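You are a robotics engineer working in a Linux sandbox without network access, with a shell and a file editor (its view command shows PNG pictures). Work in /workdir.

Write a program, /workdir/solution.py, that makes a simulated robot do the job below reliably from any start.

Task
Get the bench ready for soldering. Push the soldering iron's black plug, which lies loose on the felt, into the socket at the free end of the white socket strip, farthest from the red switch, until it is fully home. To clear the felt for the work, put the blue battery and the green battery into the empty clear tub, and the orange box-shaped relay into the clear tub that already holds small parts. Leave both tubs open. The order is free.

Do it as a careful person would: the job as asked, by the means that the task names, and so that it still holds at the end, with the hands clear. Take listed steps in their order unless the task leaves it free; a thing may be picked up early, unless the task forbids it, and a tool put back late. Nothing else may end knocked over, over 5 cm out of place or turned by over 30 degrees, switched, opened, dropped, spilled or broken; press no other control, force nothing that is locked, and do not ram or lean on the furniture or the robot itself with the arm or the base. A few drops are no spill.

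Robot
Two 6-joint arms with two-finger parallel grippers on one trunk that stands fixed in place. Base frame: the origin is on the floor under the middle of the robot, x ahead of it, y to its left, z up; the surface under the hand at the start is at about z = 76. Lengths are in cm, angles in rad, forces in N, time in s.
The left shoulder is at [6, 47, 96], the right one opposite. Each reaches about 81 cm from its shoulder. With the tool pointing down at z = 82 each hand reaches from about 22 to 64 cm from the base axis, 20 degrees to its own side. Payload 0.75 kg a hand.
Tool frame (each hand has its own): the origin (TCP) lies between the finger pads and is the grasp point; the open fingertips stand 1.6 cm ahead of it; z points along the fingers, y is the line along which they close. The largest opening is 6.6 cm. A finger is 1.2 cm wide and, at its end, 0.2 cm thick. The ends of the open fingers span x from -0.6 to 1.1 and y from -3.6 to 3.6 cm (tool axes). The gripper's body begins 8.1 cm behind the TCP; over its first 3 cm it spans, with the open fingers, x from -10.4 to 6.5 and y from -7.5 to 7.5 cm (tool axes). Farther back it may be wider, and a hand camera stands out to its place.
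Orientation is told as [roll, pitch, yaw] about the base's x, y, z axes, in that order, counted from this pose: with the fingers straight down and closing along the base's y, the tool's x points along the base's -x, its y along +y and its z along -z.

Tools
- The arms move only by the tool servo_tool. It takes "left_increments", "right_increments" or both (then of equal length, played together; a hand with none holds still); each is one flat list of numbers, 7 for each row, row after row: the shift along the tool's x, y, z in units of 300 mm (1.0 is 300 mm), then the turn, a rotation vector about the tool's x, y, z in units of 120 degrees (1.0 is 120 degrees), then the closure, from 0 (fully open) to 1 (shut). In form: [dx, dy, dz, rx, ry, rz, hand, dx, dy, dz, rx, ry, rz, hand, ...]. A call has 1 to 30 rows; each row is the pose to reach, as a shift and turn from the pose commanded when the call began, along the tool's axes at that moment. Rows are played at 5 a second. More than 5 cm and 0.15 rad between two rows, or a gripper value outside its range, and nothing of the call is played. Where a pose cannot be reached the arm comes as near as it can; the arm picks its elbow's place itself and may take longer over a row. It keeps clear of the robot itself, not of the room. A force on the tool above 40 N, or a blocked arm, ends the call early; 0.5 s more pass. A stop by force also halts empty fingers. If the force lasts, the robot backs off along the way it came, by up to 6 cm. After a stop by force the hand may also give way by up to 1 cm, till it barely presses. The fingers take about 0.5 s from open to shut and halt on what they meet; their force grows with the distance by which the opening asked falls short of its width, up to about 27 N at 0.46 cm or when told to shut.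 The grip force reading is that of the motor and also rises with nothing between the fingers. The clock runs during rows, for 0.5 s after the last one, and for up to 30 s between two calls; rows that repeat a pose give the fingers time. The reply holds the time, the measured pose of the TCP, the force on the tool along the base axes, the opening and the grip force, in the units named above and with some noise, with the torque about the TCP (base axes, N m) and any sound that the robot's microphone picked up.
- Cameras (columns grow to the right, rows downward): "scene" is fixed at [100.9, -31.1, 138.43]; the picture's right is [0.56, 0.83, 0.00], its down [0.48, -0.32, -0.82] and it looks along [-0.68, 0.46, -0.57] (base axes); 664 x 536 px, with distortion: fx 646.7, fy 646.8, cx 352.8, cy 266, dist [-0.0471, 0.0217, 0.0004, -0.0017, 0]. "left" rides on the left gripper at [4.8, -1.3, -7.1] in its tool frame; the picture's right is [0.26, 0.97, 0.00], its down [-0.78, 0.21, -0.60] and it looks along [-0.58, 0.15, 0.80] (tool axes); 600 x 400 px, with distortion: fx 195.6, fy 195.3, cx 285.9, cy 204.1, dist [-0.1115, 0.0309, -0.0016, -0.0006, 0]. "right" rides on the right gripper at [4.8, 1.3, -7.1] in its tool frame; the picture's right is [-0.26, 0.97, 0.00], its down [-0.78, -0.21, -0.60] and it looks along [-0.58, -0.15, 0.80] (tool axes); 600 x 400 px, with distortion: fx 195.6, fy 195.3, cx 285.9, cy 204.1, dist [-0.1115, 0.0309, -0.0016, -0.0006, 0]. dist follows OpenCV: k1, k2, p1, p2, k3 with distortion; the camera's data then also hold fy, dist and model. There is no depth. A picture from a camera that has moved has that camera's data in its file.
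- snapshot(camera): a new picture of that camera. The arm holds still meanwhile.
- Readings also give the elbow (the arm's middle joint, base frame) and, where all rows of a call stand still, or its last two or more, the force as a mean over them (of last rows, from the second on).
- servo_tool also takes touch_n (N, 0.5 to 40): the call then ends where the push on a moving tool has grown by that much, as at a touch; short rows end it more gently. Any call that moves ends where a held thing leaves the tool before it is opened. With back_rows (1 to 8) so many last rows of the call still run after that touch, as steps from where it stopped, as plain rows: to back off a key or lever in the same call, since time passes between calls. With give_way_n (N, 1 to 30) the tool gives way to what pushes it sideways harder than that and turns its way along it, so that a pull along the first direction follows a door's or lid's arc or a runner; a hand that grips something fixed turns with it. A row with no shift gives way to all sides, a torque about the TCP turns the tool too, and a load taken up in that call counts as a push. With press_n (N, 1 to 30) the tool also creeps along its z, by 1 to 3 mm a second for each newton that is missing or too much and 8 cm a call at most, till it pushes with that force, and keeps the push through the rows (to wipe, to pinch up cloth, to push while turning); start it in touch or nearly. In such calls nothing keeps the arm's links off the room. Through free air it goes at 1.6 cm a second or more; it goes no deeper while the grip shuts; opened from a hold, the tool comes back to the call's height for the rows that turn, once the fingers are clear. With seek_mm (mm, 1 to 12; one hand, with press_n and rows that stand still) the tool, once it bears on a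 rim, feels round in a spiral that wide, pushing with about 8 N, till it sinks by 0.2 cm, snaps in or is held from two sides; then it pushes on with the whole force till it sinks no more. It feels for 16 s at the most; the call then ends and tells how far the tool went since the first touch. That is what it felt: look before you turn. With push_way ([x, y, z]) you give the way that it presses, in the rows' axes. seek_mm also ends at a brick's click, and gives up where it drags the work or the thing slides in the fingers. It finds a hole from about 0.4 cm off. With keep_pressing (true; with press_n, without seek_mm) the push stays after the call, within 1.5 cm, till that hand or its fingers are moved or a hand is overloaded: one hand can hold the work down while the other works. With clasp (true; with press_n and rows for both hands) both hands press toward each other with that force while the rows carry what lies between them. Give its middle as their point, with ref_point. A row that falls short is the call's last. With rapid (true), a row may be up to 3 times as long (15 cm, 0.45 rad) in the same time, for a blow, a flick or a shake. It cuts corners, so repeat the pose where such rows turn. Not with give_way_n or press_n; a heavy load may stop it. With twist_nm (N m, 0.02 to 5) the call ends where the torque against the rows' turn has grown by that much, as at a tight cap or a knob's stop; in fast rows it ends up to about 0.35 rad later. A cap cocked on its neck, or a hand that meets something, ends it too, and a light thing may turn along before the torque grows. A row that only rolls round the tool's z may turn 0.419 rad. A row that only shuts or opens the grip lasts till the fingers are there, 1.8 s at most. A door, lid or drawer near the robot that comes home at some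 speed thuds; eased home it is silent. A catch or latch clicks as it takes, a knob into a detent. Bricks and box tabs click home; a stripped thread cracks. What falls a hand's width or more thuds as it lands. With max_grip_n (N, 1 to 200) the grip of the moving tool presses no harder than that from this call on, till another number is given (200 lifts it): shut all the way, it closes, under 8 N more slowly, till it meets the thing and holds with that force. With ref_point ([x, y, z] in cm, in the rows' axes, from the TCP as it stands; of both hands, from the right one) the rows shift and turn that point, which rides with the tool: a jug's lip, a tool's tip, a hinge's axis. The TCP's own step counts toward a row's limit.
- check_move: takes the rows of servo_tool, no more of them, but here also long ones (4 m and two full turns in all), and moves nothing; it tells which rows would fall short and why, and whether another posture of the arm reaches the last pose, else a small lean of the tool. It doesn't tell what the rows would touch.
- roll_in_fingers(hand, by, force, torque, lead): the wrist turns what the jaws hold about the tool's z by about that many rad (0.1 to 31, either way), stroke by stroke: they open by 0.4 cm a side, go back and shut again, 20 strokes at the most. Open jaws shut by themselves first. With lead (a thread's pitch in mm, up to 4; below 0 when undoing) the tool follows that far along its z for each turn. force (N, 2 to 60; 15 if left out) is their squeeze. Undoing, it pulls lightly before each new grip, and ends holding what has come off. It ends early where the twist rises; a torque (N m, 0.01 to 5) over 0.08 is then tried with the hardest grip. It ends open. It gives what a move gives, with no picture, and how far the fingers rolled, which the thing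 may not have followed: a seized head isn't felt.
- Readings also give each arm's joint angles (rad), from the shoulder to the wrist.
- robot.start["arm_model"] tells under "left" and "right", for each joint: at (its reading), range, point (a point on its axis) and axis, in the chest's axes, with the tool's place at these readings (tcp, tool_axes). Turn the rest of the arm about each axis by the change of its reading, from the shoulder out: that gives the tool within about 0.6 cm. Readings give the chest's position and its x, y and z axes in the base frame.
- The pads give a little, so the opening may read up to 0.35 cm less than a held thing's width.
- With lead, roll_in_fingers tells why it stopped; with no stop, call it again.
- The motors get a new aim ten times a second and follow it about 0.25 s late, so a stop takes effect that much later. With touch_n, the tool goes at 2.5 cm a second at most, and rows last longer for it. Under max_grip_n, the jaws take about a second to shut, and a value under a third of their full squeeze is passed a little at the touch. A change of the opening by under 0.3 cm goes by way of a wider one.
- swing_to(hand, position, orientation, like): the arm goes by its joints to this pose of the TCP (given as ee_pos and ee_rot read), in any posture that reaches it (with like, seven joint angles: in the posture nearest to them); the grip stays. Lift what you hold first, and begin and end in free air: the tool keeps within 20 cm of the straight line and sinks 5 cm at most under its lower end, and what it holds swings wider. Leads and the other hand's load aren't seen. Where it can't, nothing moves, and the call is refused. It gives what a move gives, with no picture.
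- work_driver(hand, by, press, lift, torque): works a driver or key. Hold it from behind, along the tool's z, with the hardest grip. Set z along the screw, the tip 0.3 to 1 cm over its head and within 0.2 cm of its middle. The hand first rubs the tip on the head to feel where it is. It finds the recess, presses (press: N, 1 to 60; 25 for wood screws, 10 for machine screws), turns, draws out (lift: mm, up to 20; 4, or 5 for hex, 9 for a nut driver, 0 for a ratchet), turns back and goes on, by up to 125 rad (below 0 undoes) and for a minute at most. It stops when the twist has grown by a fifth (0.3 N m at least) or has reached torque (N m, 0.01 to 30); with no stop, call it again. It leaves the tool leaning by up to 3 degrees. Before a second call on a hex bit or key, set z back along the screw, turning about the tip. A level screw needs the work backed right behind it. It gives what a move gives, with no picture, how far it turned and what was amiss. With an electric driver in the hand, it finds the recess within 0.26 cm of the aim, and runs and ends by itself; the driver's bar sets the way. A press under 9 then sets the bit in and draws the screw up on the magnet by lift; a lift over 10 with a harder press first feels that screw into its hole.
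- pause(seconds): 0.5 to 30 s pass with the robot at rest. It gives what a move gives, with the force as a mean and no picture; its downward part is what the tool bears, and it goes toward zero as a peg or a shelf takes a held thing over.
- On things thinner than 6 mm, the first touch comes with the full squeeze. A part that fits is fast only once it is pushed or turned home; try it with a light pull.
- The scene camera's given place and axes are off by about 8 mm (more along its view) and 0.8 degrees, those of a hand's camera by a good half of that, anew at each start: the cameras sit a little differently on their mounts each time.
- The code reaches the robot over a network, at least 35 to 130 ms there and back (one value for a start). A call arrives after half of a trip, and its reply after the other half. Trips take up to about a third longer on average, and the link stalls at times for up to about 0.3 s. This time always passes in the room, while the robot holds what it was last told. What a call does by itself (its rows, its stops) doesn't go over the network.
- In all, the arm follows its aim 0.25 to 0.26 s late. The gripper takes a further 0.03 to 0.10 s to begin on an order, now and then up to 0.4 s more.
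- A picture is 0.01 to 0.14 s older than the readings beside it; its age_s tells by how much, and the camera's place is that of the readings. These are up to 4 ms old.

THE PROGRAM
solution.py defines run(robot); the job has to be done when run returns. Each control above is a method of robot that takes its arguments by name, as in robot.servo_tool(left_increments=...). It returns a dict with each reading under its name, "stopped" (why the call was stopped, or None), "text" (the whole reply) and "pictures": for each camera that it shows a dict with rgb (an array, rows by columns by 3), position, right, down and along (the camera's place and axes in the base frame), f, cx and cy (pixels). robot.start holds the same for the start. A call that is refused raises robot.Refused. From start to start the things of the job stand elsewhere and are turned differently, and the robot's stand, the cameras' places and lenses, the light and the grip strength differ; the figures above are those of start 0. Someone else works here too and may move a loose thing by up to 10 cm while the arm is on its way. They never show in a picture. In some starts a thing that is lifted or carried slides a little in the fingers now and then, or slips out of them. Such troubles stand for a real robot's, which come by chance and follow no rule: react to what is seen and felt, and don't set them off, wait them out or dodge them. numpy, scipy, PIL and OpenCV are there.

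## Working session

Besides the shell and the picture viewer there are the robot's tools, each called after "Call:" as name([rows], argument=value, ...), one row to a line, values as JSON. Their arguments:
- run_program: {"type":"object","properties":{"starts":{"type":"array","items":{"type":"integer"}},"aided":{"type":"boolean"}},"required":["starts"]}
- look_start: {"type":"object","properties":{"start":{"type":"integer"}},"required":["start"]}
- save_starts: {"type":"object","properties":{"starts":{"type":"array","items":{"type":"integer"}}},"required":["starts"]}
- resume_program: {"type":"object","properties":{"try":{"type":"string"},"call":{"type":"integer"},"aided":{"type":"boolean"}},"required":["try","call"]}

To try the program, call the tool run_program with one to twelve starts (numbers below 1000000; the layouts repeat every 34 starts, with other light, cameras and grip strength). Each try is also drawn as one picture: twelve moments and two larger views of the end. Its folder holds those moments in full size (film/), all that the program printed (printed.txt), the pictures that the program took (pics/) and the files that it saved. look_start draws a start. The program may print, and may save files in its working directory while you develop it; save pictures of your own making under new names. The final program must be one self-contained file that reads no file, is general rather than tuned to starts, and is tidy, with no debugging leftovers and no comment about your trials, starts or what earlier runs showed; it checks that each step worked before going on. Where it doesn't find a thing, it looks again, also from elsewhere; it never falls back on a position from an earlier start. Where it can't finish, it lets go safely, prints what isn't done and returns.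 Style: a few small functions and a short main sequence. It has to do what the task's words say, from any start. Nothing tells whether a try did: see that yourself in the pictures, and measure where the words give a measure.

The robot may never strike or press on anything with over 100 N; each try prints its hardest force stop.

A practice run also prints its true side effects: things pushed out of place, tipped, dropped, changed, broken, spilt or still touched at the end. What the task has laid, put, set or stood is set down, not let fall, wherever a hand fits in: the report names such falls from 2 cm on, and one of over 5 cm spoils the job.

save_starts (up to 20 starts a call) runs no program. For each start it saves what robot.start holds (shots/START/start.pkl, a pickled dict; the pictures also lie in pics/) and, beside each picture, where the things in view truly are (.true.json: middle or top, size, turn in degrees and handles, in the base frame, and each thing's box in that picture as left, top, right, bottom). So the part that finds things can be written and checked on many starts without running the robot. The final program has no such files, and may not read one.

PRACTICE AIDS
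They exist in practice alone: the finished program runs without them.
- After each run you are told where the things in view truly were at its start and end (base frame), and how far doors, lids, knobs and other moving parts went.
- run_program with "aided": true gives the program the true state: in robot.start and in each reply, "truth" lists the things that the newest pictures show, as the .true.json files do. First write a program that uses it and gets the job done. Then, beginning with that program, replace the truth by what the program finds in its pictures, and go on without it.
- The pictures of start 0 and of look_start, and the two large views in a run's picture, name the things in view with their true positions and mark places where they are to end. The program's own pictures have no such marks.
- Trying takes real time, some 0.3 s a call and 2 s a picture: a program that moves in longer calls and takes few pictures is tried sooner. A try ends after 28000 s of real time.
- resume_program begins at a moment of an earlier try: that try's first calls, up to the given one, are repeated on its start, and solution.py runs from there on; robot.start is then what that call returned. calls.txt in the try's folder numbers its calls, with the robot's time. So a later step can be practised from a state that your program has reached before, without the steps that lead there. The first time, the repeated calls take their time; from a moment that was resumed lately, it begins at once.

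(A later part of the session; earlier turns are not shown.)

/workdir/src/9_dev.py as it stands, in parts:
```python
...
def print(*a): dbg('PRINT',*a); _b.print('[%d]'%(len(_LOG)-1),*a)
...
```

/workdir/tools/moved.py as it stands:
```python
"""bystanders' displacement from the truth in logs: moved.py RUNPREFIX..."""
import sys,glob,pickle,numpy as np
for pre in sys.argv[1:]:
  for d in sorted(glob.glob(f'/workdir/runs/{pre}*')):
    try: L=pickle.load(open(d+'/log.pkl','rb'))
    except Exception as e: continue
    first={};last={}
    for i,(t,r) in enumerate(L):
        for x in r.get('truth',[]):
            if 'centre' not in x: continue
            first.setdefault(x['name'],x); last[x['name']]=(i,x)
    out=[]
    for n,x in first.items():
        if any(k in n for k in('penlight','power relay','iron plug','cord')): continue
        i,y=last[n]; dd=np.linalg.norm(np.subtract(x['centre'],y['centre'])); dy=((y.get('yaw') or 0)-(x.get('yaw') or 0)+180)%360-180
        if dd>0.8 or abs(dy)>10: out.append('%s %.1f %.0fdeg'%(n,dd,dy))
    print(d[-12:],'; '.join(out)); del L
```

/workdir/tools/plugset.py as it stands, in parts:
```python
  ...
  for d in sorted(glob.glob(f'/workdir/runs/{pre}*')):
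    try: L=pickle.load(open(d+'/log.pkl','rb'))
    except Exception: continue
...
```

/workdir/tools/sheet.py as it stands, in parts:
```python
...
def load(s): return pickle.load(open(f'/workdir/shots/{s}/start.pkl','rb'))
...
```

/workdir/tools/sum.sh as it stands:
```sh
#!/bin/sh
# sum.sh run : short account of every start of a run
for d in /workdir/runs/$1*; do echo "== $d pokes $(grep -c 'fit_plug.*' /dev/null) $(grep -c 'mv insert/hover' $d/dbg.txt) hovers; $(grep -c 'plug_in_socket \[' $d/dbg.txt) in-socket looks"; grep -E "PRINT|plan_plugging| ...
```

Call:
run_program(starts=[145,146,147,148,149,150], aided=true)

```text
start 145: the program ran to its end; ended at 381 s after 280 calls; force stops 0; side effects: none; picture: runs/022_start145/film.png
truly, at the start (base frame, cm): soldering iron plug middle [58.3, 10.0, 78.1], turned 71.0 degrees; socket middle [65.0, 19.0, 79.6], turned 90.0 degrees; penlight battery middle [46.7, 2.2, 76.7], turned -94.0 degrees; lidded spare tub middle [51.1, 26.2, 78.7], turned 104.0 degrees; penlight battery middle [55.9, 16.4, 76.7], turned 85.0 degrees; orange power relay middle [44.4, -32.4, 77.0], turned -169.0 degrees; clear parts tub middle [49.0, -11.0, 78.8], turned 90.0 degrees; small yellow transformer middle [46.4, -10.2, 77.0], turned 55.0 degrees; blue relay middle [49.1, -11.1, 78.3], turned -128.0 degrees; dark green capacitor middle [47.1, -8.5, 77.0], turned 90.0 degrees; black capacitor middle [47.3, -13.3, 77.0], turned -145.0 degrees; pale yellow disc capacitor middle [48.5, -8.9, 77.6], turned 109.0 degrees; dark purple capacitor middle [48.1, -10.8, 77.0], turned 140.0 degrees; dark grey inductor middle [48.7, -8.8, 76.9], turned 90.0 degrees; black transistor middle [49.0, -13.8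, 76.6], turned 140.0 degrees; long black capacitor middle [49.9, -11.5, 77.0], turned 142.0 degrees
truly, at the end (base frame, cm): soldering iron plug middle [65.8, 19.0, 80.4], turned 90.0 degrees; socket middle [65.0, 19.0, 79.6], turned 90.0 degrees; penlight battery middle [51.9, 25.8, 77.1], turned -20.0 degrees; lidded spare tub middle [51.1, 26.2, 78.7], turned 104.0 degrees; penlight battery middle [51.1, 26.2, 78.4], turned 80.0 degrees; orange power relay middle [49.6, -10.5, 80.1], turned 130.0 degrees; clear parts tub middle [49.0, -11.0, 78.8], turned 90.0 degrees; fume fan vanes middle [44.0, 60.3, 102.5], turned to -0.0 degrees (shut 0.0, open 180.0); cross screwdriver middle [35.0, -45.0, 77.5], turned 90.0 degrees; fume fan speed dial middle [44.0, 57.5, 80.7], turned to 0.0 degrees (shut 0.0, open 120.0); fume fan middle [44.0, 64.5, 95.9], turned 0.0 degrees; third right parts cabinet drawer middle [11.5, 70.9, 102.2], slid to 0.0 (shut 0.0, open 12.5); fume fan cord middle [52.9, 47.1, 77.0]; second right parts cabinet drawer middle [11.5, 70.9, 109.5], slid to 0.0 (shut 0.0, open 12.5); bottom right parts cabinet drawer middle [11.5, 70.9, 94.9], slid to 0.0 (shut 0.0, open 12.5); top right parts cabinet drawer middle [11.5, 70.9, 116.8], slid to 0.0 (shut 0.0, open 12.5)
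truly, parts that move: fume fan vanes turns from 0 (shut) to 180 (open) degrees: -0 at the start, -0 to -0 on the way, -0 at the end; tweezers leg turns from 0 (shut) to 5 (open) degrees: -0 at the start, -0 to -0 on the way, -0 at the end; fume fan speed dial turns from 0 (shut) to 120 (open) degrees: 0 at the start, 0 to 0 on the way, 0 at the end; third right parts cabinet drawer slides from 0 (shut) to 125 (open) mm: 0 at the start, 0 to 0 on the way, 0 at the end; second right parts cabinet drawer slides from 0 (shut) to 125 (open) mm: 0 at the start, 0 to 0 on the way, 0 at the end; bottom right parts cabinet drawer slides from 0 (shut) to 125 (open) mm: 0 at the start, 0 to 0 on the way, 0 at the end; top right parts cabinet drawer slides from 0 (shut) to 125 (open) mm: 0 at the start, 0 to 0 on the way, 0 at the end; bench mains switch turns from -12 (shut) to 12 (open) degrees: -12 at the start, -12 to -12 on the way, -12 at the end
[280] The bench is ready.

start 146: the program ran to its end; ended at 460 s after 321 calls; force stops 0; side effects: none; picture: runs/022_start146/film.png
truly, at the start (base frame, cm): soldering iron plug middle [47.6, -2.1, 78.1], turned -53.0 degrees; socket middle [65.0, 14.0, 79.6], turned 90.0 degrees; penlight battery middle [37.4, -9.7, 76.7], turned -76.0 degrees; lidded spare tub middle [34.0, 9.4, 78.7], turned -146.0 degrees; penlight battery middle [50.6, 21.2, 76.7], turned 169.0 degrees; orange power relay middle [32.5, -29.9, 77.0], turned 89.0 degrees; clear parts tub middle [49.0, -16.0, 78.8], turned 90.0 degrees; pale yellow disc capacitor middle [48.5, -13.9, 77.6], turned 109.0 degrees; small yellow transformer middle [46.4, -15.2, 77.0], turned 55.0 degrees; dark grey inductor middle [48.7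, -13.8, 76.9], turned 90.0 degrees; red film capacitor middle [50.1, -13.1, 76.7], turned 160.0 degrees; blue relay middle [49.1, -16.1, 78.3], turned -128.0 degrees; dark purple capacitor middle [48.1, -15.8, 77.0], turned 140.0 degrees; long black capacitor middle [49.9, -16.5, 77.0], turned 142.0 degrees; black capacitor middle [47.3, -18.3, 77.0], turned -145.0 degrees; black transistor middle [49.0, -18.8, 76.6], turned 140.0 degrees
truly, at the end (base frame, cm): soldering iron plug middle [64.2, 14.0, 80.4], turned -90.0 degrees; socket middle [65.0, 14.0, 79.6], turned 90.0 degrees; penlight battery middle [34.1, 9.1, 77.1], turned -122.0 degrees; lidded spare tub middle [34.0, 9.1, 78.7], turned -148.0 degrees; penlight battery middle [35.2, 8.3, 78.0], turned 133.0 degrees; orange power relay middle [49.3, -15.7, 80.1], turned 130.0 degrees; clear parts tub middle [49.0, -16.0, 78.8], turned 90.0 degrees; fume fan vanes middle [44.0, 55.3, 102.5], turned to -0.0 degrees (shut 0.0, open 180.0); cross screwdriver middle [35.0, -50.0, 77.5], turned 90.0 degrees; fume fan speed dial middle [44.0, 52.5, 80.7], turned to 0.0 degrees (shut 0.0, open 120.0); fume fan middle [44.0, 59.5, 95.9], turned 0.0 degrees; third right parts cabinet drawer middle [11.5, 65.9, 102.2], slid to 0.0 (shut 0.0, open 12.5); second right parts cabinet drawer middle [11.5, 65.9, 109.5], slid to 0.0 (shut 0.0, open 12.5); bottom right parts cabinet drawer middle [11.5, 65.9, 94.9], slid to 0.0 (shut 0.0, open 12.5); top right parts cabinet drawer middle [11.5, 65.9, 116.8], slid to 0.0 (shut 0.0, open 12.5); fume fan cord middle [52.9, 42.1, 77.0]
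truly, parts that move: fume fan vanes turns from 0 (shut) to 180 (open) degrees: -0 at the start, -0 to -0 on the way, -0 at the end; fume fan speed dial turns from 0 (shut) to 120 (open) degrees: 0 at the start, 0 to 0 on the way, 0 at the end; third right parts cabinet drawer slides from 0 (shut) to 125 (open) mm: 0 at the start, 0 to 0 on the way, 0 at the end; second right parts cabinet drawer slides from 0 (shut) to 125 (open) mm: 0 at the start, 0 to 0 on the way, 0 at the end; bottom right parts cabinet drawer slides from 0 (shut) to 125 (open) mm: 0 at the start, 0 to 0 on the way, 0 at the end; top right parts cabinet drawer slides from 0 (shut) to 125 (open) mm: 0 at the start, 0 to 0 on the way, 0 at the end; tweezers leg turns from 0 (shut) to 5 (open) degrees: -0 at the start, -0 to -0 on the way, -0 at the end; bench mains switch turns from -12 (shut) to 12 (open) degrees: -12 at the start, -12 to -12 on the way, -12 at the end
[321] The bench is ready.

start 147: the program ran to its end; ended at 473 s after 324 calls; force stops 0; side effects: none; picture: runs/022_start147/film.png
truly, at the start (base frame, cm): soldering iron plug middle [51.7, -1.0, 78.1], turned 166.0 degrees; socket middle [65.0, 14.0, 79.6], turned 90.0 degrees; penlight battery middle [33.7, -8.2, 76.7], turned -66.0 degrees; lidded spare tub middle [44.0, 20.3, 78.7], turned 153.0 degrees; penlight battery middle [45.3, 7.4, 76.7], turned 91.0 degrees; orange power relay middle [41.7, -26.2, 77.0], turned 61.0 degrees; clear parts tub middle [49.0, -16.0, 78.8], turned 90.0 degrees; small yellow transformer middle [46.4, -15.2, 77.0], turned 55.0 degrees; blue relay middle [49.1, -16.1, 78.3], turned -128.0 degrees; dark green capacitor middle [47.1, -13.5, 77.0],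 turned 90.0 degrees; pale yellow disc capacitor middle [48.5, -13.9, 77.6], turned 109.0 degrees; black capacitor middle [47.3, -18.3, 77.0], turned -145.0 degrees; dark purple capacitor middle [48.1, -15.8, 77.0], turned 140.0 degrees; dark grey inductor middle [48.7, -13.8, 76.9], turned 90.0 degrees; long black capacitor middle [49.9, -16.5, 77.0], turned 142.0 degrees; black transistor middle [49.0, -18.8, 76.6], turned 140.0 degrees
truly, at the end (base frame, cm): soldering iron plug middle [64.2, 14.0, 80.4], turned -90.0 degrees; socket middle [65.0, 14.0, 79.6], turned 90.0 degrees; penlight battery middle [45.0, 19.5, 77.1], turned -40.0 degrees; lidded spare tub middle [44.1, 20.2, 78.7], turned 153.0 degrees; penlight battery middle [44.1, 20.3, 78.4], turned 140.0 degrees; orange power relay middle [49.2, -15.6, 80.1], turned 150.0 degrees; clear parts tub middle [49.0, -16.0, 78.8], turned 90.0 degrees; cross screwdriver middle [35.0, -50.0, 77.5], turned 90.0 degrees; fume fan middle [44.0, 59.5, 95.9], turned 0.0 degrees; fume fan speed dial middle [44.0, 52.5, 80.7], turned to 0.0 degrees (shut 0.0, open 120.0); bottom right parts cabinet drawer middle [11.5, 65.9, 94.9], slid to 0.0 (shut 0.0, open 12.5); fume fan cord middle [52.9, 42.1, 77.0]; black capacitor middle [47.4, -18.3, 77.0], turned -145.0 degrees; black transistor middle [49.0, -18.8, 76.6], turned 140.0 degrees; grey box fuse middle [50.2, -19.0, 76.6], turned 70.0 degrees; bottom third parts cabinet drawer middle [1.8, 65.9, 94.9], slid to 0.0 (shut 0.0, open 12.5)
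truly, parts that move: fume fan vanes turns from 0 (shut) to 180 (open) degrees: -0 at the start, -0 to -0 on the way, -0 at the end; tweezers leg turns from 0 (shut) to 5 (open) degrees: -0 at the start, -0 to -0 on the way, -0 at the end; fume fan speed dial turns from 0 (shut) to 120 (open) degrees: 0 at the start, 0 to 0 on the way, 0 at the end; third right parts cabinet drawer slides from 0 (shut) to 125 (open) mm: 0 at the start, 0 to 0 on the way, 0 at the end; bottom right parts cabinet drawer slides from 0 (shut) to 125 (open) mm: 0 at the start, 0 to 0 on the way, 0 at the end; bench mains switch turns from -12 (shut) to 12 (open) degrees: -12 at the start, -12 to -12 on the way, -12 at the end; multimeter dial turns from 0 (shut) to 180 (open) degrees: 0 at the start, 0 to 0 on the way, 0 at the end; bottom third parts cabinet drawer slides from 0 (shut) to 125 (open) mm: 0 at the start, 0 to 0 on the way, 0 at the end
[324] The bench is ready.

start 148: the program ran to its end; ended at 408 s after 288 calls; force stops 0; side effects: none; picture: runs/022_start148/film.png
truly, at the start (base frame, cm): soldering iron plug middle [47.1, 0.7, 78.1], turned 74.0 degrees; socket middle [65.0, 19.0, 79.6], turned 90.0 degrees; penlight battery middle [39.3, -1.8, 76.7], turned -69.0 degrees; lidded spare tub middle [35.4, 12.7, 78.7], turned 37.0 degrees; penlight battery middle [52.1, 24.0, 76.7], turned 83.0 degrees; orange power relay middle [47.6, -21.8, 77.0], turned 26.0 degrees; clear parts tub middle [49.0, -11.0, 78.8], turned 90.0 degrees; small yellow transformer middle [46.4, -10.2, 77.0], turned 55.0 degrees; blue relay middle [49.1, -11.1, 78.3], turned -128.0 degrees; black capacitor middle [47.3, -13.3, 77.0], turned -145.0 degrees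; dark green capacitor middle [47.1, -8.5, 77.0], turned 90.0 degrees; pale yellow disc capacitor middle [48.5, -8.9, 77.6], turned 109.0 degrees; dark purple capacitor middle [48.1, -10.8, 77.0], turned 140.0 degrees; black transistor middle [49.0, -13.8, 76.6], turned 140.0 degrees; dark grey inductor middle [48.7, -8.8, 76.9], turned 90.0 degrees; long black capacitor middle [49.9, -11.5, 77.0], turned 142.0 degrees
truly, at the end (base frame, cm): soldering iron plug middle [65.8, 19.0, 80.4], turned 90.0 degrees; socket middle [65.0, 19.0, 79.6], turned 90.0 degrees; penlight battery middle [36.0, 12.3, 77.1], turned -40.0 degrees; lidded spare tub middle [35.4, 12.7, 78.7], turned 37.0 degrees; penlight battery middle [35.6, 12.7, 78.4], turned 60.0 degrees; orange power relay middle [49.5, -10.6, 78.9], turned -48.0 degrees; clear parts tub middle [49.1, -11.0, 78.8], turned 90.0 degrees; fume fan vanes middle [44.0, 60.3, 102.5], turned to -0.0 degrees (shut 0.0, open 180.0); cross screwdriver middle [35.0, -45.0, 77.5], turned 90.0 degrees; fume fan speed dial middle [44.0, 57.5, 80.7], turned to 0.0 degrees (shut 0.0, open 120.0); fume fan middle [44.0, 64.5, 95.9], turned 0.0 degrees; fume fan cord middle [52.9, 47.1, 77.0]; third right parts cabinet drawer middle [11.5, 70.9, 102.2], slid to 0.0 (shut 0.0, open 12.5); second right parts cabinet drawer middle [11.5, 70.9, 109.5], slid to 0.0 (shut 0.0, open 12.5); bottom right parts cabinet drawer middle [11.5, 70.9, 94.9], slid to 0.0 (shut 0.0, open 12.5); top right parts cabinet drawer middle [11.5, 70.9, 116.8], slid to 0.0 (shut 0.0, open 12.5)
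truly, parts that move: fume fan vanes turns from 0 (shut) to 180 (open) degrees: -0 at the start, -0 to -0 on the way, -0 at the end; tweezers leg turns from 0 (shut) to 5 (open) degrees: -0 at the start, -0 to -0 on the way, -0 at the end; fume fan speed dial turns from 0 (shut) to 120 (open) degrees: 0 at the start, 0 to 0 on the way, 0 at the end; third right parts cabinet drawer slides from 0 (shut) to 125 (open) mm: 0 at the start, 0 to 0 on the way, 0 at the end; second right parts cabinet drawer slides from 0 (shut) to 125 (open) mm: 0 at the start, 0 to 0 on the way, 0 at the end; bottom right parts cabinet drawer slides from 0 (shut) to 125 (open) mm: 0 at the start, 0 to 0 on the way, 0 at the end; top right parts cabinet drawer slides from 0 (shut) to 125 (open) mm: 0 at the start, 0 to 0 on the way, 0 at the end; bench mains switch turns from -12 (shut) to 12 (open) degrees: -12 at the start, -12 to -12 on the way, -12 at the end
[288] The bench is ready.

start 149: the program ran to its end; ended at 407 s after 287 calls; force stops 0; side effects: none; picture: runs/022_start149/film.png
truly, at the start (base frame, cm): soldering iron plug middle [48.4, 1.6, 78.1], turned -7.0 degrees; socket middle [65.0, 19.0, 79.6], turned 90.0 degrees; penlight battery middle [39.7, -6.3, 76.7], turned -157.0 degrees; lidded spare tub middle [39.8, 23.3, 78.7], turned -100.0 degrees; penlight battery middle [57.1, 20.8, 76.7], turned 117.0 degrees; orange power relay middle [50.4, -22.8, 77.0], turned -159.0 degrees; clear parts tub middle [49.0, -11.0, 78.8], turned 90.0 degrees; small yellow transformer middle [46.4, -10.2, 77.0], turned 55.0 degrees; blue relay middle [49.1, -11.1, 78.3], turned -128.0 degrees; dark green capacitor middle [47.1, -8.5, 77.0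], turned 90.0 degrees; black capacitor middle [47.3, -13.3, 77.0], turned -145.0 degrees; pale yellow disc capacitor middle [48.5, -8.9, 77.6], turned 109.0 degrees; dark purple capacitor middle [48.1, -10.8, 77.0], turned 140.0 degrees; dark grey inductor middle [48.7, -8.8, 76.9], turned 90.0 degrees; long black capacitor middle [49.9, -11.5, 77.0], turned 142.0 degrees; red film capacitor middle [50.1, -8.1, 76.7], turned 160.0 degrees
truly, at the end (base frame, cm): soldering iron plug middle [65.8, 19.0, 80.4], turned 90.0 degrees; socket middle [65.0, 19.0, 79.6], turned 90.0 degrees; penlight battery middle [39.9, 23.0, 77.1], turned 140.0 degrees; lidded spare tub middle [39.8, 23.1, 78.7], turned -100.0 degrees; penlight battery middle [38.9, 21.8, 78.0], turned -126.0 degrees; orange power relay middle [49.7, -9.5, 78.9], turned 149.0 degrees; clear parts tub middle [49.0, -11.0, 78.8], turned 90.0 degrees; fume fan vanes middle [44.0, 60.3, 102.5], turned to -0.0 degrees (shut 0.0, open 180.0); cross screwdriver middle [35.0, -45.0, 77.5], turned 90.0 degrees; fume fan speed dial middle [44.0, 57.5, 80.7], turned to 0.0 degrees (shut 0.0, open 120.0); fume fan middle [44.0, 64.5, 95.9], turned 0.0 degrees; third right parts cabinet drawer middle [11.5, 70.9, 102.2], slid to 0.0 (shut 0.0, open 12.5); second right parts cabinet drawer middle [11.5, 70.9, 109.5], slid to 0.0 (shut 0.0, open 12.5); fume fan cord middle [52.9, 47.1, 77.0]; bottom right parts cabinet drawer middle [11.5, 70.9, 94.9], slid to 0.0 (shut 0.0, open 12.5); top right parts cabinet drawer middle [11.5, 70.9, 116.8], slid to 0.0 (shut 0.0, open 12.5)
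truly, parts that move: fume fan vanes turns from 0 (shut) to 180 (open) degrees: -0 at the start, -0 to -0 on the way, -0 at the end; tweezers leg turns from 0 (shut) to 5 (open) degrees: -0 at the start, -0 to -0 on the way, -0 at the end; fume fan speed dial turns from 0 (shut) to 120 (open) degrees: 0 at the start, 0 to 0 on the way, 0 at the end; third right parts cabinet drawer slides from 0 (shut) to 125 (open) mm: 0 at the start, 0 to 0 on the way, 0 at the end; second right parts cabinet drawer slides from 0 (shut) to 125 (open) mm: 0 at the start, 0 to 0 on the way, 0 at the end; bottom right parts cabinet drawer slides from 0 (shut) to 125 (open) mm: 0 at the start, 0 to 0 on the way, 0 at the end; top right parts cabinet drawer slides from 0 (shut) to 125 (open) mm: 0 at the start, 0 to 0 on the way, 0 at the end; bench mains switch turns from -12 (shut) to 12 (open) degrees: -12 at the start, -12 to -12 on the way, -12 at the end
[287] The bench is ready.

start 150: the program ran to its end; ended at 394 s after 290 calls; force stops 0; side effects: none; picture: runs/022_start150/film.png
truly, at the start (base frame, cm): soldering iron plug middle [49.3, -1.9, 78.0], turned 10.0 degrees; socket middle [65.0, 19.0, 79.6], turned 90.0 degrees; penlight battery middle [34.4, -5.0, 76.7], turned 92.0 degrees; lidded spare tub middle [40.4, 14.9, 78.7], turned 103.0 degrees; penlight battery middle [54.7, 14.4, 76.7], turned -30.0 degrees; orange power relay middle [33.8, -15.1, 77.0], turned 150.0 degrees; clear parts tub middle [49.0, -11.0, 78.8], turned 90.0 degrees; small yellow transformer middle [46.4, -10.2, 77.0], turned 55.0 degrees; blue relay middle [49.1, -11.1, 78.3], turned -128.0 degrees; black capacitor middle [47.3, -13.3, 77.0], turned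 -145.0 degrees; dark green capacitor middle [47.1, -8.5, 77.0], turned 90.0 degrees; pale yellow disc capacitor middle [48.5, -8.9, 77.6], turned 109.0 degrees; dark purple capacitor middle [48.1, -10.8, 77.0], turned 140.0 degrees; dark grey inductor middle [48.7, -8.8, 76.9], turned 90.0 degrees; black transistor middle [49.0, -13.8, 76.6], turned 140.0 degrees; long black capacitor middle [49.9, -11.5, 77.0], turned 142.0 degrees
truly, at the end (base frame, cm): soldering iron plug middle [65.8, 19.0, 80.4], turned 90.0 degrees; socket middle [65.0, 19.0, 79.6], turned 90.0 degrees; penlight battery middle [41.5, 14.1, 77.1], turned 140.0 degrees; lidded spare tub middle [40.7, 14.8, 78.7], turned 103.0 degrees; penlight battery middle [39.7, 13.5, 77.9], turned -99.0 degrees; orange power relay middle [49.2, -11.1, 80.1], turned 128.0 degrees; clear parts tub middle [49.1, -11.2, 78.8], turned 88.0 degrees; fume fan vanes middle [44.0, 60.3, 102.5], turned to -0.0 degrees (shut 0.0, open 180.0); cross screwdriver middle [35.0, -45.0, 77.5], turned 90.0 degrees; fume fan speed dial middle [44.0, 57.5, 80.7], turned to 0.0 degrees (shut 0.0, open 120.0); fume fan middle [44.0, 64.5, 95.9], turned 0.0 degrees; third right parts cabinet drawer middle [11.5, 70.9, 102.2], slid to 0.0 (shut 0.0, open 12.5); second right parts cabinet drawer middle [11.5, 70.9, 109.5], slid to 0.0 (shut 0.0, open 12.5); fume fan cord middle [52.9, 47.1, 77.0]; bottom right parts cabinet drawer middle [11.5, 70.9, 94.9], slid to 0.0 (shut 0.0, open 12.5); black capacitor middle [47.4, -13.5, 77.0], turned -147.0 degrees
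truly, parts that move: fume fan vanes turns from 0 (shut) to 180 (open) degrees: -0 at the start, -0 to -0 on the way, -0 at the end; fume fan speed dial turns from 0 (shut) to 120 (open) degrees: 0 at the start, 0 to 0 on the way, 0 at the end; third right parts cabinet drawer slides from 0 (shut) to 125 (open) mm: 0 at the start, 0 to 0 on the way, 0 at the end; second right parts cabinet drawer slides from 0 (shut) to 125 (open) mm: 0 at the start, 0 to 0 on the way, 0 at the end; tweezers leg turns from 0 (shut) to 5 (open) degrees: -0 at the start, -0 to -0 on the way, -0 at the end; bottom right parts cabinet drawer slides from 0 (shut) to 125 (open) mm: 0 at the start, 0 to 0 on the way, 0 at the end; bench mains switch turns from -12 (shut) to 12 (open) degrees: -12 at the start, -12 to -12 on the way, -12 at the end; multimeter dial turns from 0 (shut) to 180 (open) degrees: 0 at the start, 0 to 0 on the way, 0 at the end
[290] The bench is ready.
```

```bash
cd /workdir; python tools/moved.py 022; tools/sum.sh 022
```

```text
022_start145 
022_start146 eight-pin chip 1.4 -30deg
022_start147 
022_start148 blue relay 1.4 0deg; long black capacitor 0.9 0deg; small black capacitor 1.0 -13deg; insulating tape 0.9 5deg; eight-pin chip 1.4 -29deg
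022_start149 blue relay 1.3 -3deg; long black capacitor 1.1 -3deg; small black capacitor 1.4 -13deg; insulating tape 0.9 5deg
022_start150 eight-pin chip 1.0 28deg; insulating tape 0.9 4deg
== /workdir/runs/022_start145 pokes 0 4 hovers; 6 in-socket looks
[226] plan_plugging 1.56 grip w3.4 az-6 lean36 [65. 19.11 79.95] y0.1 t0.0
[280] PRINT The bench is ready.
== /workdir/runs/022_start146 pokes 0 4 hovers; 10 in-socket looks
[228] plan_plugging inf None None
[228] plan_shifting 3.11 right grip w3.4 az-168 lean27 [43.83 -0.96 76.] y-168.3 t0.0 
[267] plan_plugging 1.76 grip w3.4 az162 lean36 [64.47 14.79 79.78] y-179.4 t0.0
[321] PRINT The bench is ready.
== /workdir/runs/022_start147 pokes 0 8 hovers; 10 in-socket looks
[230] plan_plugging inf None None
[230] plan_shifting 5.1 right grip w3.4 az-24 lean27 [44.16 1.87 76.] y101.2 t0.0 
[267] plan_plugging 4.11 grip w3.4 az174 lean39 [64.6 13.78 80.02] y179.9 t0.0
[324] PRINT The bench is ready.
== /workdir/runs/022_start148 pokes 0 6 hovers; 6 in-socket looks
[232] plan_plugging 0.27 grip w3.4 az-24 lean30 [64.74 19.7 79.98] y0.6 t0.0
[288] PRINT The bench is ready.
== /workdir/runs/022_start149 pokes 0 7 hovers; 6 in-socket looks
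[231] plan_plugging 2.81 grip w3.4 az6 lean36 [65.47 19.19 79.93] y0.2 t0.0
[287] PRINT The bench is ready.
== /workdir/runs/022_start150 pokes 0 4 hovers; 6 in-socket looks
[230] plan_plugging 2.62 grip w3.4 az0 lean39 [65.55 18.34 80.18] y-0.6 t0.0
[290] PRINT The bench is ready.
```

View /workdir/runs/022_start147/film.png

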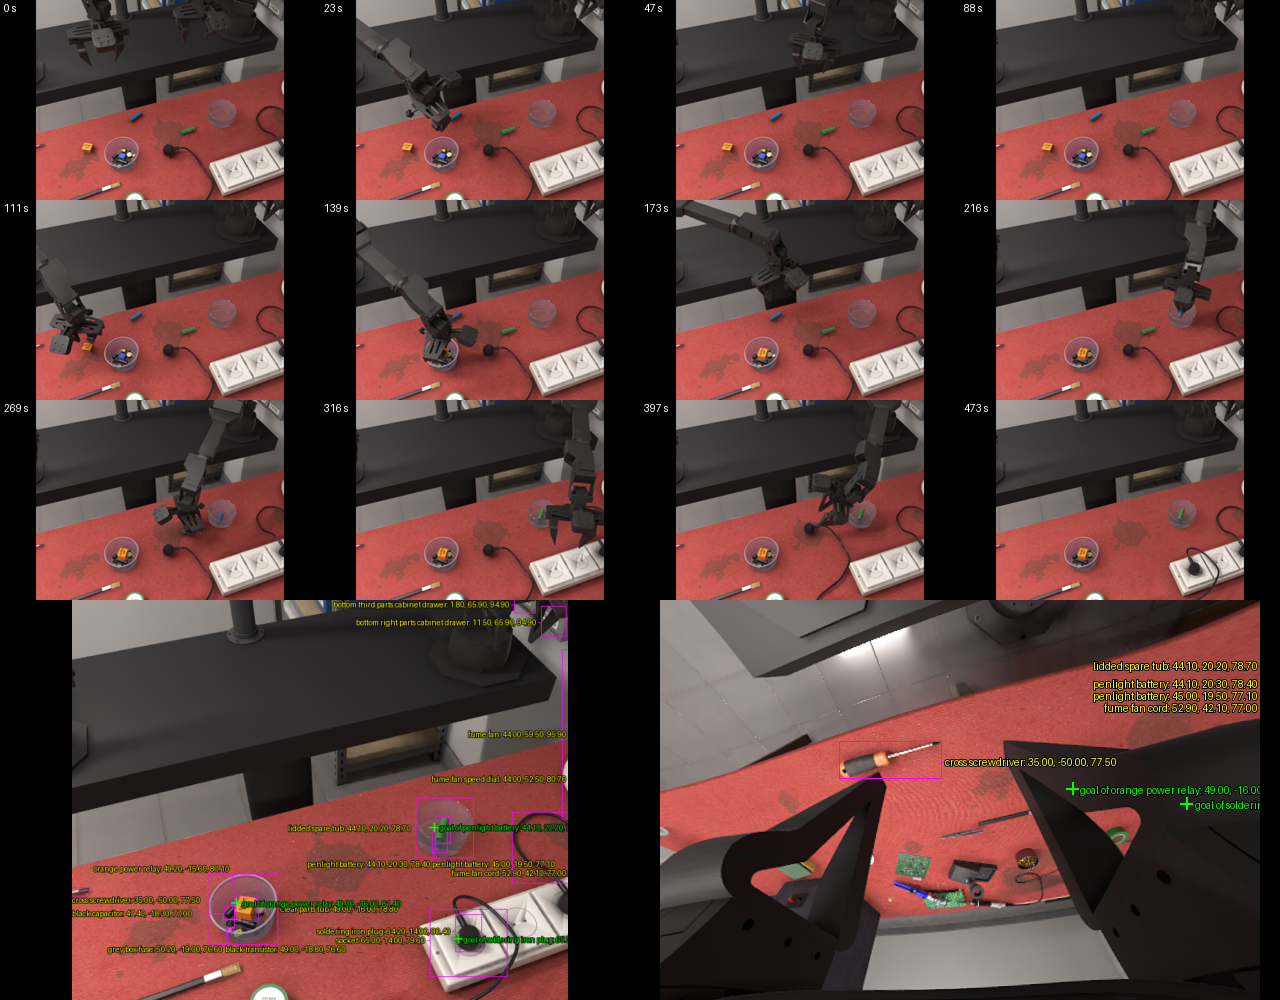

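```bash
cd /workdir && cat > tools/hist.py <<'E'
"""hist.py RUNDIR NAME: changes of a thing's true place along a run"""
import sys,pickle,numpy as np
L=pickle.load(open('/workdir/runs/'+sys.argv[1]+'/log.pkl','rb'))
for name in sys.argv[2:]:
  last=None
  for i,(t,r) in enumerate(L):
    for x in r.get('truth',[]):
        if name in x['name'] and 'centre' in x:
            v=(tuple(x['centre']),x.get('yaw'),x.get('tilt'))
            if last is None or np.linalg.norm(np.subtract(v[0],last[0]))>0.15 or abs((v[1] or 0)-(last[1] or 0))>3: print(i,t[:50],x['name'],v); last=v
E
python tools/hist.py 022_start146 "eight-pin" "power relay"; python tools/hist.py 022_start148 "eight-pin" "blue relay" "power relay" "tape"; python tools/hist.py 022_start150 "eight-pin" "power relay"
```

```text
35 servo_tool locate/survey eight-pin chip ((51.1, -14.1, 76.6), 140.0, 0)
35 servo_tool locate/survey eight-pin chip ((51.9, -15.2, 76.6), 110.0, 0)
36 snapshot locate/survey eight-pin chip ((51.1, -14.1, 76.6), 140.0, 0)
36 snapshot locate/survey eight-pin chip ((51.9, -15.2, 76.6), 110.0, 0)
37 servo_tool locate/survey eight-pin chip ((51.1, -14.1, 76.6), 140.0, 0)
39 servo_tool locate/survey eight-pin chip ((51.9, -15.2, 76.6), 110.0, 0)
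40 snapshot locate/survey eight-pin chip ((51.1, -14.1, 76.6), 140.0, 0)
40 snapshot locate/survey eight-pin chip ((51.9, -15.2, 76.6), 110.0, 0)
41 servo_tool locate/survey eight-pin chip ((51.1, -14.1, 76.6), 140.0, 0)
41 servo_tool locate/survey eight-pin chip ((51.9, -15.2, 76.6), 110.0, 0)
42 snapshot locate/survey eight-pin chip ((51.1, -14.1, 76.6), 140.0, 0)
42 snapshot locate/survey eight-pin chip ((51.9, -15.2, 76.6), 110.0, 0)
43 servo_tool locate/survey eight-pin chip ((51.1, -14.1, 76.6), 140.0, 0)
43 servo_tool locate/survey eight-pin chip ((51.9, -15.2, 76.6), 110.0, 0)
44 snapshot locate/survey eight-pin chip ((51.1, -14.1, 76.6), 140.0, 0)
44 snapshot locate/survey eight-pin chip ((51.9, -15.2, 76.6), 110.0, 0)
45 servo_tool locate/survey eight-pin chip ((51.1, -14.1, 76.6), 140.0, 0)
45 servo_tool locate/survey eight-pin chip ((51.9, -15.2, 76.6), 110.0, 0)
46 snapshot locate/survey eight-pin chip ((51.1, -14.1, 76.6), 140.0, 0)
46 snapshot locate/survey eight-pin chip ((51.9, -15.2, 76.6), 110.0, 0)
47 servo_tool locate/survey eight-pin chip ((51.1, -14.1, 76.6), 140.0, 0)
47 servo_tool locate/survey eight-pin chip ((51.9, -15.2, 76.6), 110.0, 0)
48 snapshot locate/survey eight-pin chip ((51.1, -14.1, 76.6), 140.0, 0)
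48 snapshot locate/survey eight-pin chip ((51.9, -15.2, 76.6), 110.0, 0)
50 servo_tool locate eight-pin chip ((51.1, -14.1, 76.6), 140.0, 0)
51 snapshot locate eight-pin chip ((51.9, -15.2, 76.6), 110.0, 0)
51 snapshot locate eight-pin chip ((51.1, -14.1, 76.6), 140.0, 0)
52 servo_tool locate eight-pin chip ((51.9, -15.2, 76.6), 110.0, 0)
53 snapshot locate eight-pin chip ((51.1, -14.1, 76.6), 140.0, 0)
53 snapshot locate eight-pin chip ((51.9, -15.2, 76.6), 110.0, 0)
80 snapshot put_in_tub eight-pin chip ((51.1, -14.1, 76.6), 140.0, 0)
80 snapshot put_in_tub eight-pin chip ((51.9, -15.2, 76.6), 110.0, 0)
87 servo_tool put_in_tub/set_down/lower eight-pin chip ((51.2, -14.1, 76.5), 140.0, 0)
93 servo_tool locate eight-pin chip ((52.0, -15.2, 76.6), 110.0, 0)
93 servo_tool locate eight-pin chip ((51.2, -14.1, 76.6), 140.0, 0)
94 snapshot locate eight-pin chip ((52.0, -15.2, 76.6), 110.0, 0)
94 snapshot locate eight-pin chip ((51.2, -14.1, 76.6), 140.0, 0)
95 servo_tool locate eight-pin chip ((52.0, -15.2, 76.6), 110.0, 0)
96 snapshot locate eight-pin chip ((51.2, -14.1, 76.6), 140.0, 0)
96 snapshot locate eight-pin chip ((52.0, -15.2, 76.6), 110.0, 0)
97 servo_tool locate eight-pin chip ((51.2, -14.1, 76.6), 140.0, 0)
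235 snapshot pick_plug eight-pin chip ((52.0, -15.2, 76.6), 110.0, 0)
236 servo_tool pick_plug eight-pin chip ((51.2, -14.1, 76.6), 140.0, 0)
236 servo_tool pick_plug eight-pin chip ((52.0, -15.2, 76.6), 110.0, 0)
237 snapshot pick_plug eight-pin chip ((51.2, -14.1, 76.6), 140.0, 0)
237 snapshot pick_plug eight-pin chip ((52.0, -15.2, 76.6), 110.0, 0)
238 servo_tool pick_plug/grip eight-pin chip ((51.2, -14.1, 76.6), 140.0, 0)
238 servo_tool pick_plug/grip eight-pin chip ((52.0, -15.2, 76.6), 110.0, 0)
239 servo_tool pick_plug eight-pin chip ((51.2, -14.1, 76.6), 140.0, 0)
239 servo_tool pick_plug eight-pin chip ((52.0, -15.2, 76.6), 110.0, 0)
240 servo_tool pick_plug eight-pin chip ((51.2, -14.1, 76.6), 140.0, 0)
240 servo_tool pick_plug eight-pin chip ((52.0, -15.2, 76.6), 110.0, 0)
241 servo_tool pick_plug eight-pin chip ((51.2, -14.1, 76.6), 140.0, 0)
241 servo_tool pick_plug eight-pin chip ((52.0, -15.2, 76.6), 110.0, 0)
242 servo_tool pick_plug/grip eight-pin chip ((51.2, -14.1, 76.6), 140.0, 0)
242 servo_tool pick_plug/grip eight-pin chip ((52.0, -15.2, 76.6), 110.0, 0)
243 servo_tool shift eight-pin chip ((51.2, -14.1, 76.6), 140.0, 0)
243 servo_tool shift eight-pin chip ((52.0, -15.2, 76.6), 110.0, 0)
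244 servo_tool shift eight-pin chip ((51.2, -14.1, 76.6), 140.0, 0)
244 servo_tool shift eight-pin chip ((52.0, -15.2, 76.6), 110.0, 0)
245 servo_tool shift eight-pin chip ((51.2, -14.1, 76.6), 140.0, 0)
245 servo_tool shift eight-pin chip ((52.0, -15.2, 76.6), 110.0, 0)
246 servo_tool shift/lower eight-pin chip ((51.2, -14.1, 76.6), 140.0, 0)
246 servo_tool shift/lower eight-pin chip ((52.0, -15.2, 76.6), 110.0, 0)
247 servo_tool shift/lower eight-pin chip ((51.2, -14.1, 76.6), 140.0, 0)
247 servo_tool shift/lower eight-pin chip ((52.0, -15.2, 76.6), 110.0, 0)
248 servo_tool shift/lower eight-pin chip ((51.2, -14.1, 76.6), 140.0, 0)
248 servo_tool shift/lower eight-pin chip ((52.0, -15.2, 76.6), 110.0, 0)
249 servo_tool shift/lower eight-pin chip ((51.2, -14.1, 76.6), 140.0, 0)
249 servo_tool shift/lower eight-pin chip ((52.0, -15.2, 76.6), 110.0, 0)
250 servo_tool draw_back/let_go eight-pin chip ((51.2, -14.1, 76.6), 140.0, 0)
250 servo_tool draw_back/let_go eight-pin chip ((52.0, -15.2, 76.6), 110.0, 0)
251 servo_tool draw_back/let_go/grip eight-pin chip ((51.2, -14.1, 76.6), 140.0, 0)
251 servo_tool draw_back/let_go/grip eight-pin chip ((52.0, -15.2, 76.6), 110.0, 0)
252 servo_tool draw_back eight-pin chip ((51.2, -14.1, 76.6), 140.0, 0)
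262 servo_tool locate eight-pin chip ((52.0, -15.2, 76.6), 110.0, 0)
263 snapshot locate eight-pin chip ((51.2, -14.1, 76.6), 140.0, 0)
263 snapshot locate eight-pin chip ((52.0, -15.2, 76.6), 110.0, 0)
264 servo_tool locate eight-pin chip ((51.2, -14.1, 76.6), 140.0, 0)
277 servo_tool pick_plug eight-pin chip ((52.0, -15.2, 76.6), 110.0, 0)
278 servo_tool pick_plug eight-pin chip ((51.2, -14.1, 76.6), 140.0, 0)
278 servo_tool pick_plug eight-pin chip ((52.0, -15.2, 76.6), 110.0, 0)
279 servo_tool pick_plug/grip eight-pin chip ((51.2, -14.1, 76.6), 140.0, 0)
279 servo_tool pick_plug/grip eight-pin chip ((52.0, -15.2, 76.6), 110.0, 0)
280 snapshot insert/measure_held/measure_held eight-pin chip ((51.2, -14.1, 76.6), 140.0, 0)
280 snapshot insert/measure_held/measure_held eight-pin chip ((52.0, -15.2, 76.6), 110.0, 0)
281 servo_tool insert eight-pin chip ((51.2, -14.1, 76.6), 140.0, 0)
281 servo_tool insert eight-pin chip ((52.0, -15.2, 76.6), 110.0, 0)
0 start orange power relay ((32.5, -29.9, 77.0), 89.0, 0)
78 servo_tool put_in_tub orange power relay ((32.4, -29.8, 85.2), 90.0, 0)
79 servo_tool put_in_tub orange power relay ((50.7, -14.8, 86.8), 130.0, 2)
81 servo_tool put_in_tub/set_down orange power relay ((49.1, -16.0, 84.8), 130.0, 2)
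82 servo_tool put_in_tub/set_down orange power relay ((49.1, -16.1, 83.8), 130.0, 2)
83 servo_tool put_in_tub/set_down orange power relay ((49.2, -16.0, 83.6), 130.0, 2)
84 servo_tool put_in_tub/set_down orange power relay ((49.2, -16.0, 80.6), 130.0, 2)
85 servo_tool put_in_tub/set_down/lower orange power relay ((49.2, -16.0, 80.3), 130.0, 2)
86 servo_tool put_in_tub/set_down/lower orange power relay ((49.3, -15.9, 80.1), 130.0, 2)
88 servo_tool put_in_tub/set_down/lower orange power relay ((49.4, -15.8, 80.0), 130.0, 1)
90 servo_tool put_in_tub/set_down/let_go/grip orange power relay ((49.3, -15.7, 80.1), 130.0, 2)
33 servo_tool locate/survey eight-pin chip ((51.1, -9.1, 76.6), 140.0, 0)
39 servo_tool locate/survey eight-pin chip ((51.9, -10.2, 76.6), 110.0, 0)
40 snapshot locate/survey eight-pin chip ((51.1, -9.1, 76.6), 140.0, 0)
40 snapshot locate/survey eight-pin chip ((51.9, -10.2, 76.6), 110.0, 0)
41 servo_tool locate/survey eight-pin chip ((51.1, -9.1, 76.6), 140.0, 0)
41 servo_tool locate/survey eight-pin chip ((51.9, -10.2, 76.6), 110.0, 0)
42 snapshot locate/survey eight-pin chip ((51.1, -9.1, 76.6), 140.0, 0)
42 snapshot locate/survey eight-pin chip ((51.9, -10.2, 76.6), 110.0, 0)
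43 servo_tool locate/survey eight-pin chip ((51.1, -9.1, 76.6), 140.0, 0)
43 servo_tool locate/survey eight-pin chip ((51.9, -10.2, 76.6), 110.0, 0)
44 snapshot locate/survey eight-pin chip ((51.1, -9.1, 76.6), 140.0, 0)
44 snapshot locate/survey eight-pin chip ((51.9, -10.2, 76.6), 110.0, 0)
45 servo_tool locate/survey eight-pin chip ((51.1, -9.1, 76.6), 140.0, 0)
45 servo_tool locate/survey eight-pin chip ((51.9, -10.2, 76.6), 110.0, 0)
46 snapshot locate/survey eight-pin chip ((51.1, -9.1, 76.6), 140.0, 0)
46 snapshot locate/survey eight-pin chip ((51.9, -10.2, 76.6), 110.0, 0)
47 servo_tool locate/survey eight-pin chip ((51.1, -9.1, 76.6), 140.0, 0)
47 servo_tool locate/survey eight-pin chip ((51.9, -10.2, 76.6), 110.0, 0)
48 snapshot locate/survey eight-pin chip ((51.1, -9.1, 76.6), 140.0, 0)
48 snapshot locate/survey eight-pin chip ((51.9, -10.2, 76.6), 110.0, 0)
80 snapshot put_in_tub eight-pin chip ((51.1, -9.1, 76.6), 140.0, 0)
88 servo_tool put_in_tub/set_down/lower eight-pin chip ((52.0, -10.2, 76.6), 110.0, 0)
89 servo_tool put_in_tub/set_down/lower eight-pin chip ((51.2, -9.1, 76.6), 140.0, 0)
90 servo_tool put_in_tub/set_down/lower eight-pin chip ((52.0, -10.2, 76.6), 111.0, 0)
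91 servo_tool put_in_tub/set_down/lower eight-pin chip ((51.2, -9.1, 76.6), 140.0, 0)
91 servo_tool put_in_tub/set_down/lower eight-pin chip ((52.0, -10.2, 76.6), 111.0, 0)
92 servo_tool put_in_tub/set_down/lower eight-pin chip ((51.2, -9.1, 76.6), 140.0, 0)
92 servo_tool put_in_tub/set_down/lower eight-pin chip ((52.1, -10.1, 76.6), 111.0, 0)
93 servo_tool put_in_tub/set_down/let_go eight-pin chip ((51.2, -9.1, 76.6), 140.0, 0)
93 servo_tool put_in_tub/set_down/let_go eight-pin chip ((52.1, -10.1, 76.6), 111.0, 0)
94 servo_tool put_in_tub/set_down/let_go/grip eight-pin chip ((51.2, -9.1, 76.6), 140.0, 0)
94 servo_tool put_in_tub/set_down/let_go/grip eight-pin chip ((52.1, -10.1, 76.6), 111.0, 0)
0 start blue relay ((49.1, -11.1, 78.3), -128.0, 92)
87 servo_tool put_in_tub/set_down/lower blue relay ((48.9, -10.9, 78.3), -128.0, 90)
88 servo_tool put_in_tub/set_down/lower blue relay ((49.3, -10.9, 78.2), -128.0, 91)
89 servo_tool put_in_tub/set_down/lower blue relay ((49.6, -11.0, 77.1), -128.0, 90)
92 servo_tool put_in_tub/set_down/lower blue relay ((49.8, -10.8, 77.1), -128.0, 91)
0 start orange power relay ((47.6, -21.8, 77.0), 26.0, 0)
78 servo_tool put_in_tub orange power relay ((47.6, -21.7, 85.3), 26.0, 0)
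79 servo_tool put_in_tub orange power relay ((50.0, -10.3, 87.8), -51.0, 10)
81 servo_tool put_in_tub/set_down orange power relay ((49.3, -10.7, 85.2), -51.0, 10)
82 servo_tool put_in_tub/set_down orange power relay ((49.2, -10.7, 84.5), -51.0, 10)
83 servo_tool put_in_tub/set_down orange power relay ((49.3, -10.8, 83.9), -51.0, 10)
84 servo_tool put_in_tub/set_down orange power relay ((49.4, -10.7, 81.1), -51.0, 10)
85 servo_tool put_in_tub/set_down/lower orange power relay ((49.2, -10.7, 80.7), -51.0, 10)
86 servo_tool put_in_tub/set_down/lower orange power relay ((49.2, -10.7, 80.4), -51.0, 10)
87 servo_tool put_in_tub/set_down/lower orange power relay ((49.3, -10.6, 80.2), -51.0, 10)
88 servo_tool put_in_tub/set_down/lower orange power relay ((49.3, -10.6, 80.0), -51.0, 10)
89 servo_tool put_in_tub/set_down/lower orange power relay ((49.3, -10.6, 79.3), -51.0, 10)
90 servo_tool put_in_tub/set_down/lower orange power relay ((49.3, -10.6, 79.0), -51.0, 10)
92 servo_tool put_in_tub/set_down/lower orange power relay ((49.5, -10.5, 79.0), -51.0, 11)
94 servo_tool put_in_tub/set_down/let_go/grip orange power relay ((49.6, -10.4, 78.9), -51.0, 0)
95 servo_tool clear_hand orange power relay ((49.5, -10.6, 78.9), -48.0, 0)
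32 snapshot locate/survey insulating tape ((72.0, 5.0, 76.9), 90.0, 0)
247 servo_tool insert insulating tape ((71.4, 4.3, 76.9), 95.0, 0)
11 snapshot locate/survey eight-pin chip ((51.9, -10.2, 76.6), 110.0, 0)
33 servo_tool locate/survey eight-pin chip ((51.1, -9.1, 76.6), 140.0, 0)
39 servo_tool locate/survey eight-pin chip ((51.9, -10.2, 76.6), 110.0, 0)
40 snapshot locate/survey eight-pin chip ((51.1, -9.1, 76.6), 140.0, 0)
40 snapshot locate/survey eight-pin chip ((51.9, -10.2, 76.6), 110.0, 0)
41 servo_tool locate/survey eight-pin chip ((51.1, -9.1, 76.6), 140.0, 0)
41 servo_tool locate/survey eight-pin chip ((51.9, -10.2, 76.6), 110.0, 0)
42 snapshot locate/survey eight-pin chip ((51.1, -9.1, 76.6), 140.0, 0)
42 snapshot locate/survey eight-pin chip ((51.9, -10.2, 76.6), 110.0, 0)
43 servo_tool locate/survey eight-pin chip ((51.1, -9.1, 76.6), 140.0, 0)
43 servo_tool locate/survey eight-pin chip ((51.9, -10.2, 76.6), 110.0, 0)
44 snapshot locate/survey eight-pin chip ((51.1, -9.1, 76.6), 140.0, 0)
44 snapshot locate/survey eight-pin chip ((51.9, -10.2, 76.6), 110.0, 0)
45 servo_tool locate/survey eight-pin chip ((51.1, -9.1, 76.6), 140.0, 0)
45 servo_tool locate/survey eight-pin chip ((51.9, -10.2, 76.6), 110.0, 0)
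46 snapshot locate/survey eight-pin chip ((51.1, -9.1, 76.6), 140.0, 0)
46 snapshot locate/survey eight-pin chip ((51.9, -10.2, 76.6), 110.0, 0)
47 servo_tool locate/survey eight-pin chip ((51.1, -9.1, 76.6), 140.0, 0)
47 servo_tool locate/survey eight-pin chip ((51.9, -10.2, 76.6), 110.0, 0)
48 snapshot locate/survey eight-pin chip ((51.1, -9.1, 76.6), 140.0, 0)
48 snapshot locate/survey eight-pin chip ((51.9, -10.2, 76.6), 110.0, 0)
84 servo_tool put_in_tub/set_down eight-pin chip ((51.1, -9.1, 76.6), 140.0, 0)
169 snapshot locate eight-pin chip ((52.0, -10.2, 76.6), 110.0, 0)
170 servo_tool pick_part/grip eight-pin chip ((51.2, -9.1, 76.6), 140.0, 0)
170 servo_tool pick_part/grip eight-pin chip ((52.0, -10.2, 76.6), 110.0, 0)
171 servo_tool pick_part eight-pin chip ((51.2, -9.1, 76.6), 140.0, 0)
171 servo_tool pick_part eight-pin chip ((52.0, -10.2, 76.6), 110.0, 0)
172 snapshot pick_part eight-pin chip ((51.2, -9.1, 76.6), 140.0, 0)
172 snapshot pick_part eight-pin chip ((52.0, -10.2, 76.6), 110.0, 0)
173 servo_tool pick_part eight-pin chip ((51.2, -9.1, 76.6), 140.0, 0)
173 servo_tool pick_part eight-pin chip ((52.0, -10.2, 76.6), 110.0, 0)
174 servo_tool pick_part eight-pin chip ((51.2, -9.1, 76.6), 140.0, 0)
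174 servo_tool pick_part eight-pin chip ((52.0, -10.2, 76.6), 110.0, 0)
175 servo_tool pick_part eight-pin chip ((51.2, -9.1, 76.6), 140.0, 0)
175 servo_tool pick_part eight-pin chip ((52.0, -10.2, 76.6), 110.0, 0)
176 servo_tool pick_part/lower eight-pin chip ((51.2, -9.1, 76.6), 140.0, 0)
176 servo_tool pick_part/lower eight-pin chip ((52.0, -10.2, 76.6), 110.0, 0)
177 servo_tool pick_part/lower eight-pin chip ((51.2, -9.1, 76.6), 140.0, 0)
177 servo_tool pick_part/lower eight-pin chip ((52.0, -10.2, 76.6), 110.0, 0)
178 servo_tool pick_part/lower eight-pin chip ((51.2, -9.1, 76.6), 140.0, 0)
178 servo_tool pick_part/lower eight-pin chip ((52.0, -10.2, 76.6), 110.0, 0)
179 servo_tool pick_part/lower eight-pin chip ((51.2, -9.1, 76.6), 140.0, 0)
179 servo_tool pick_part/lower eight-pin chip ((52.0, -10.2, 76.6), 110.0, 0)
180 servo_tool pick_part/lower eight-pin chip ((51.2, -9.1, 76.6), 140.0, 0)
180 servo_tool pick_part/lower eight-pin chip ((52.0, -10.2, 76.6), 110.0, 0)
181 servo_tool pick_part/lower eight-pin chip ((51.2, -9.1, 76.6), 140.0, 0)
181 servo_tool pick_part/lower eight-pin chip ((52.0, -10.2, 76.6), 110.0, 0)
182 servo_tool pick_part/lower eight-pin chip ((51.2, -9.1, 76.6), 140.0, 0)
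182 servo_tool pick_part/lower eight-pin chip ((52.0, -10.2, 76.6), 110.0, 0)
183 servo_tool pick_part/grip eight-pin chip ((51.2, -9.1, 76.6), 140.0, 0)
183 servo_tool pick_part/grip eight-pin chip ((52.0, -10.2, 76.6), 110.0, 0)
184 servo_tool pick_part eight-pin chip ((51.2, -9.1, 76.6), 140.0, 0)
184 servo_tool pick_part eight-pin chip ((52.0, -10.2, 76.6), 110.0, 0)
185 servo_tool pick_part/grip eight-pin chip ((51.2, -9.1, 76.6), 140.0, 0)
185 servo_tool pick_part/grip eight-pin chip ((52.0, -10.2, 76.6), 110.0, 0)
186 servo_tool put_in_tub eight-pin chip ((51.2, -9.1, 76.6), 140.0, 0)
186 servo_tool put_in_tub eight-pin chip ((52.0, -10.2, 76.6), 110.0, 0)
187 servo_tool put_in_tub eight-pin chip ((51.2, -9.1, 76.6), 140.0, 0)
187 servo_tool put_in_tub eight-pin chip ((52.0, -10.2, 76.6), 110.0, 0)
188 snapshot put_in_tub eight-pin chip ((51.2, -9.1, 76.6), 140.0, 0)
246 servo_tool insert eight-pin chip ((51.3, -9.4, 76.6), 138.0, 0)
0 start orange power relay ((33.8, -15.1, 77.0), 150.0, 0)
77 servo_tool pick_part/grip orange power relay ((33.9, -15.2, 77.1), 149.0, 0)
78 servo_tool put_in_tub orange power relay ((34.1, -15.1, 85.1), 149.0, 0)
79 servo_tool put_in_tub orange power relay ((48.4, -11.6, 86.3), 130.0, 0)
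81 servo_tool put_in_tub/set_down orange power relay ((48.4, -11.6, 85.0), 130.0, 0)
82 servo_tool put_in_tub/set_down orange power relay ((48.5, -11.8, 83.6), 130.0, 1)
83 servo_tool put_in_tub/set_down orange power relay ((48.9, -11.2, 83.3), 130.0, 0)
84 servo_tool put_in_tub/set_down orange power relay ((49.0, -11.0, 80.8), 130.0, 0)
85 servo_tool put_in_tub/set_down/lower orange power relay ((48.9, -11.1, 80.5), 130.0, 0)
86 servo_tool put_in_tub/set_down/lower orange power relay ((48.9, -11.2, 80.1), 130.0, 0)
88 servo_tool put_in_tub/set_down/lower orange power relay ((49.1, -11.1, 80.0), 130.0, 1)
90 servo_tool put_in_tub/set_down/let_go/grip orange power relay ((49.1, -10.9, 80.1), 130.0, 2)
246 servo_tool insert orange power relay ((49.2, -11.1, 80.1), 128.0, 2)
```

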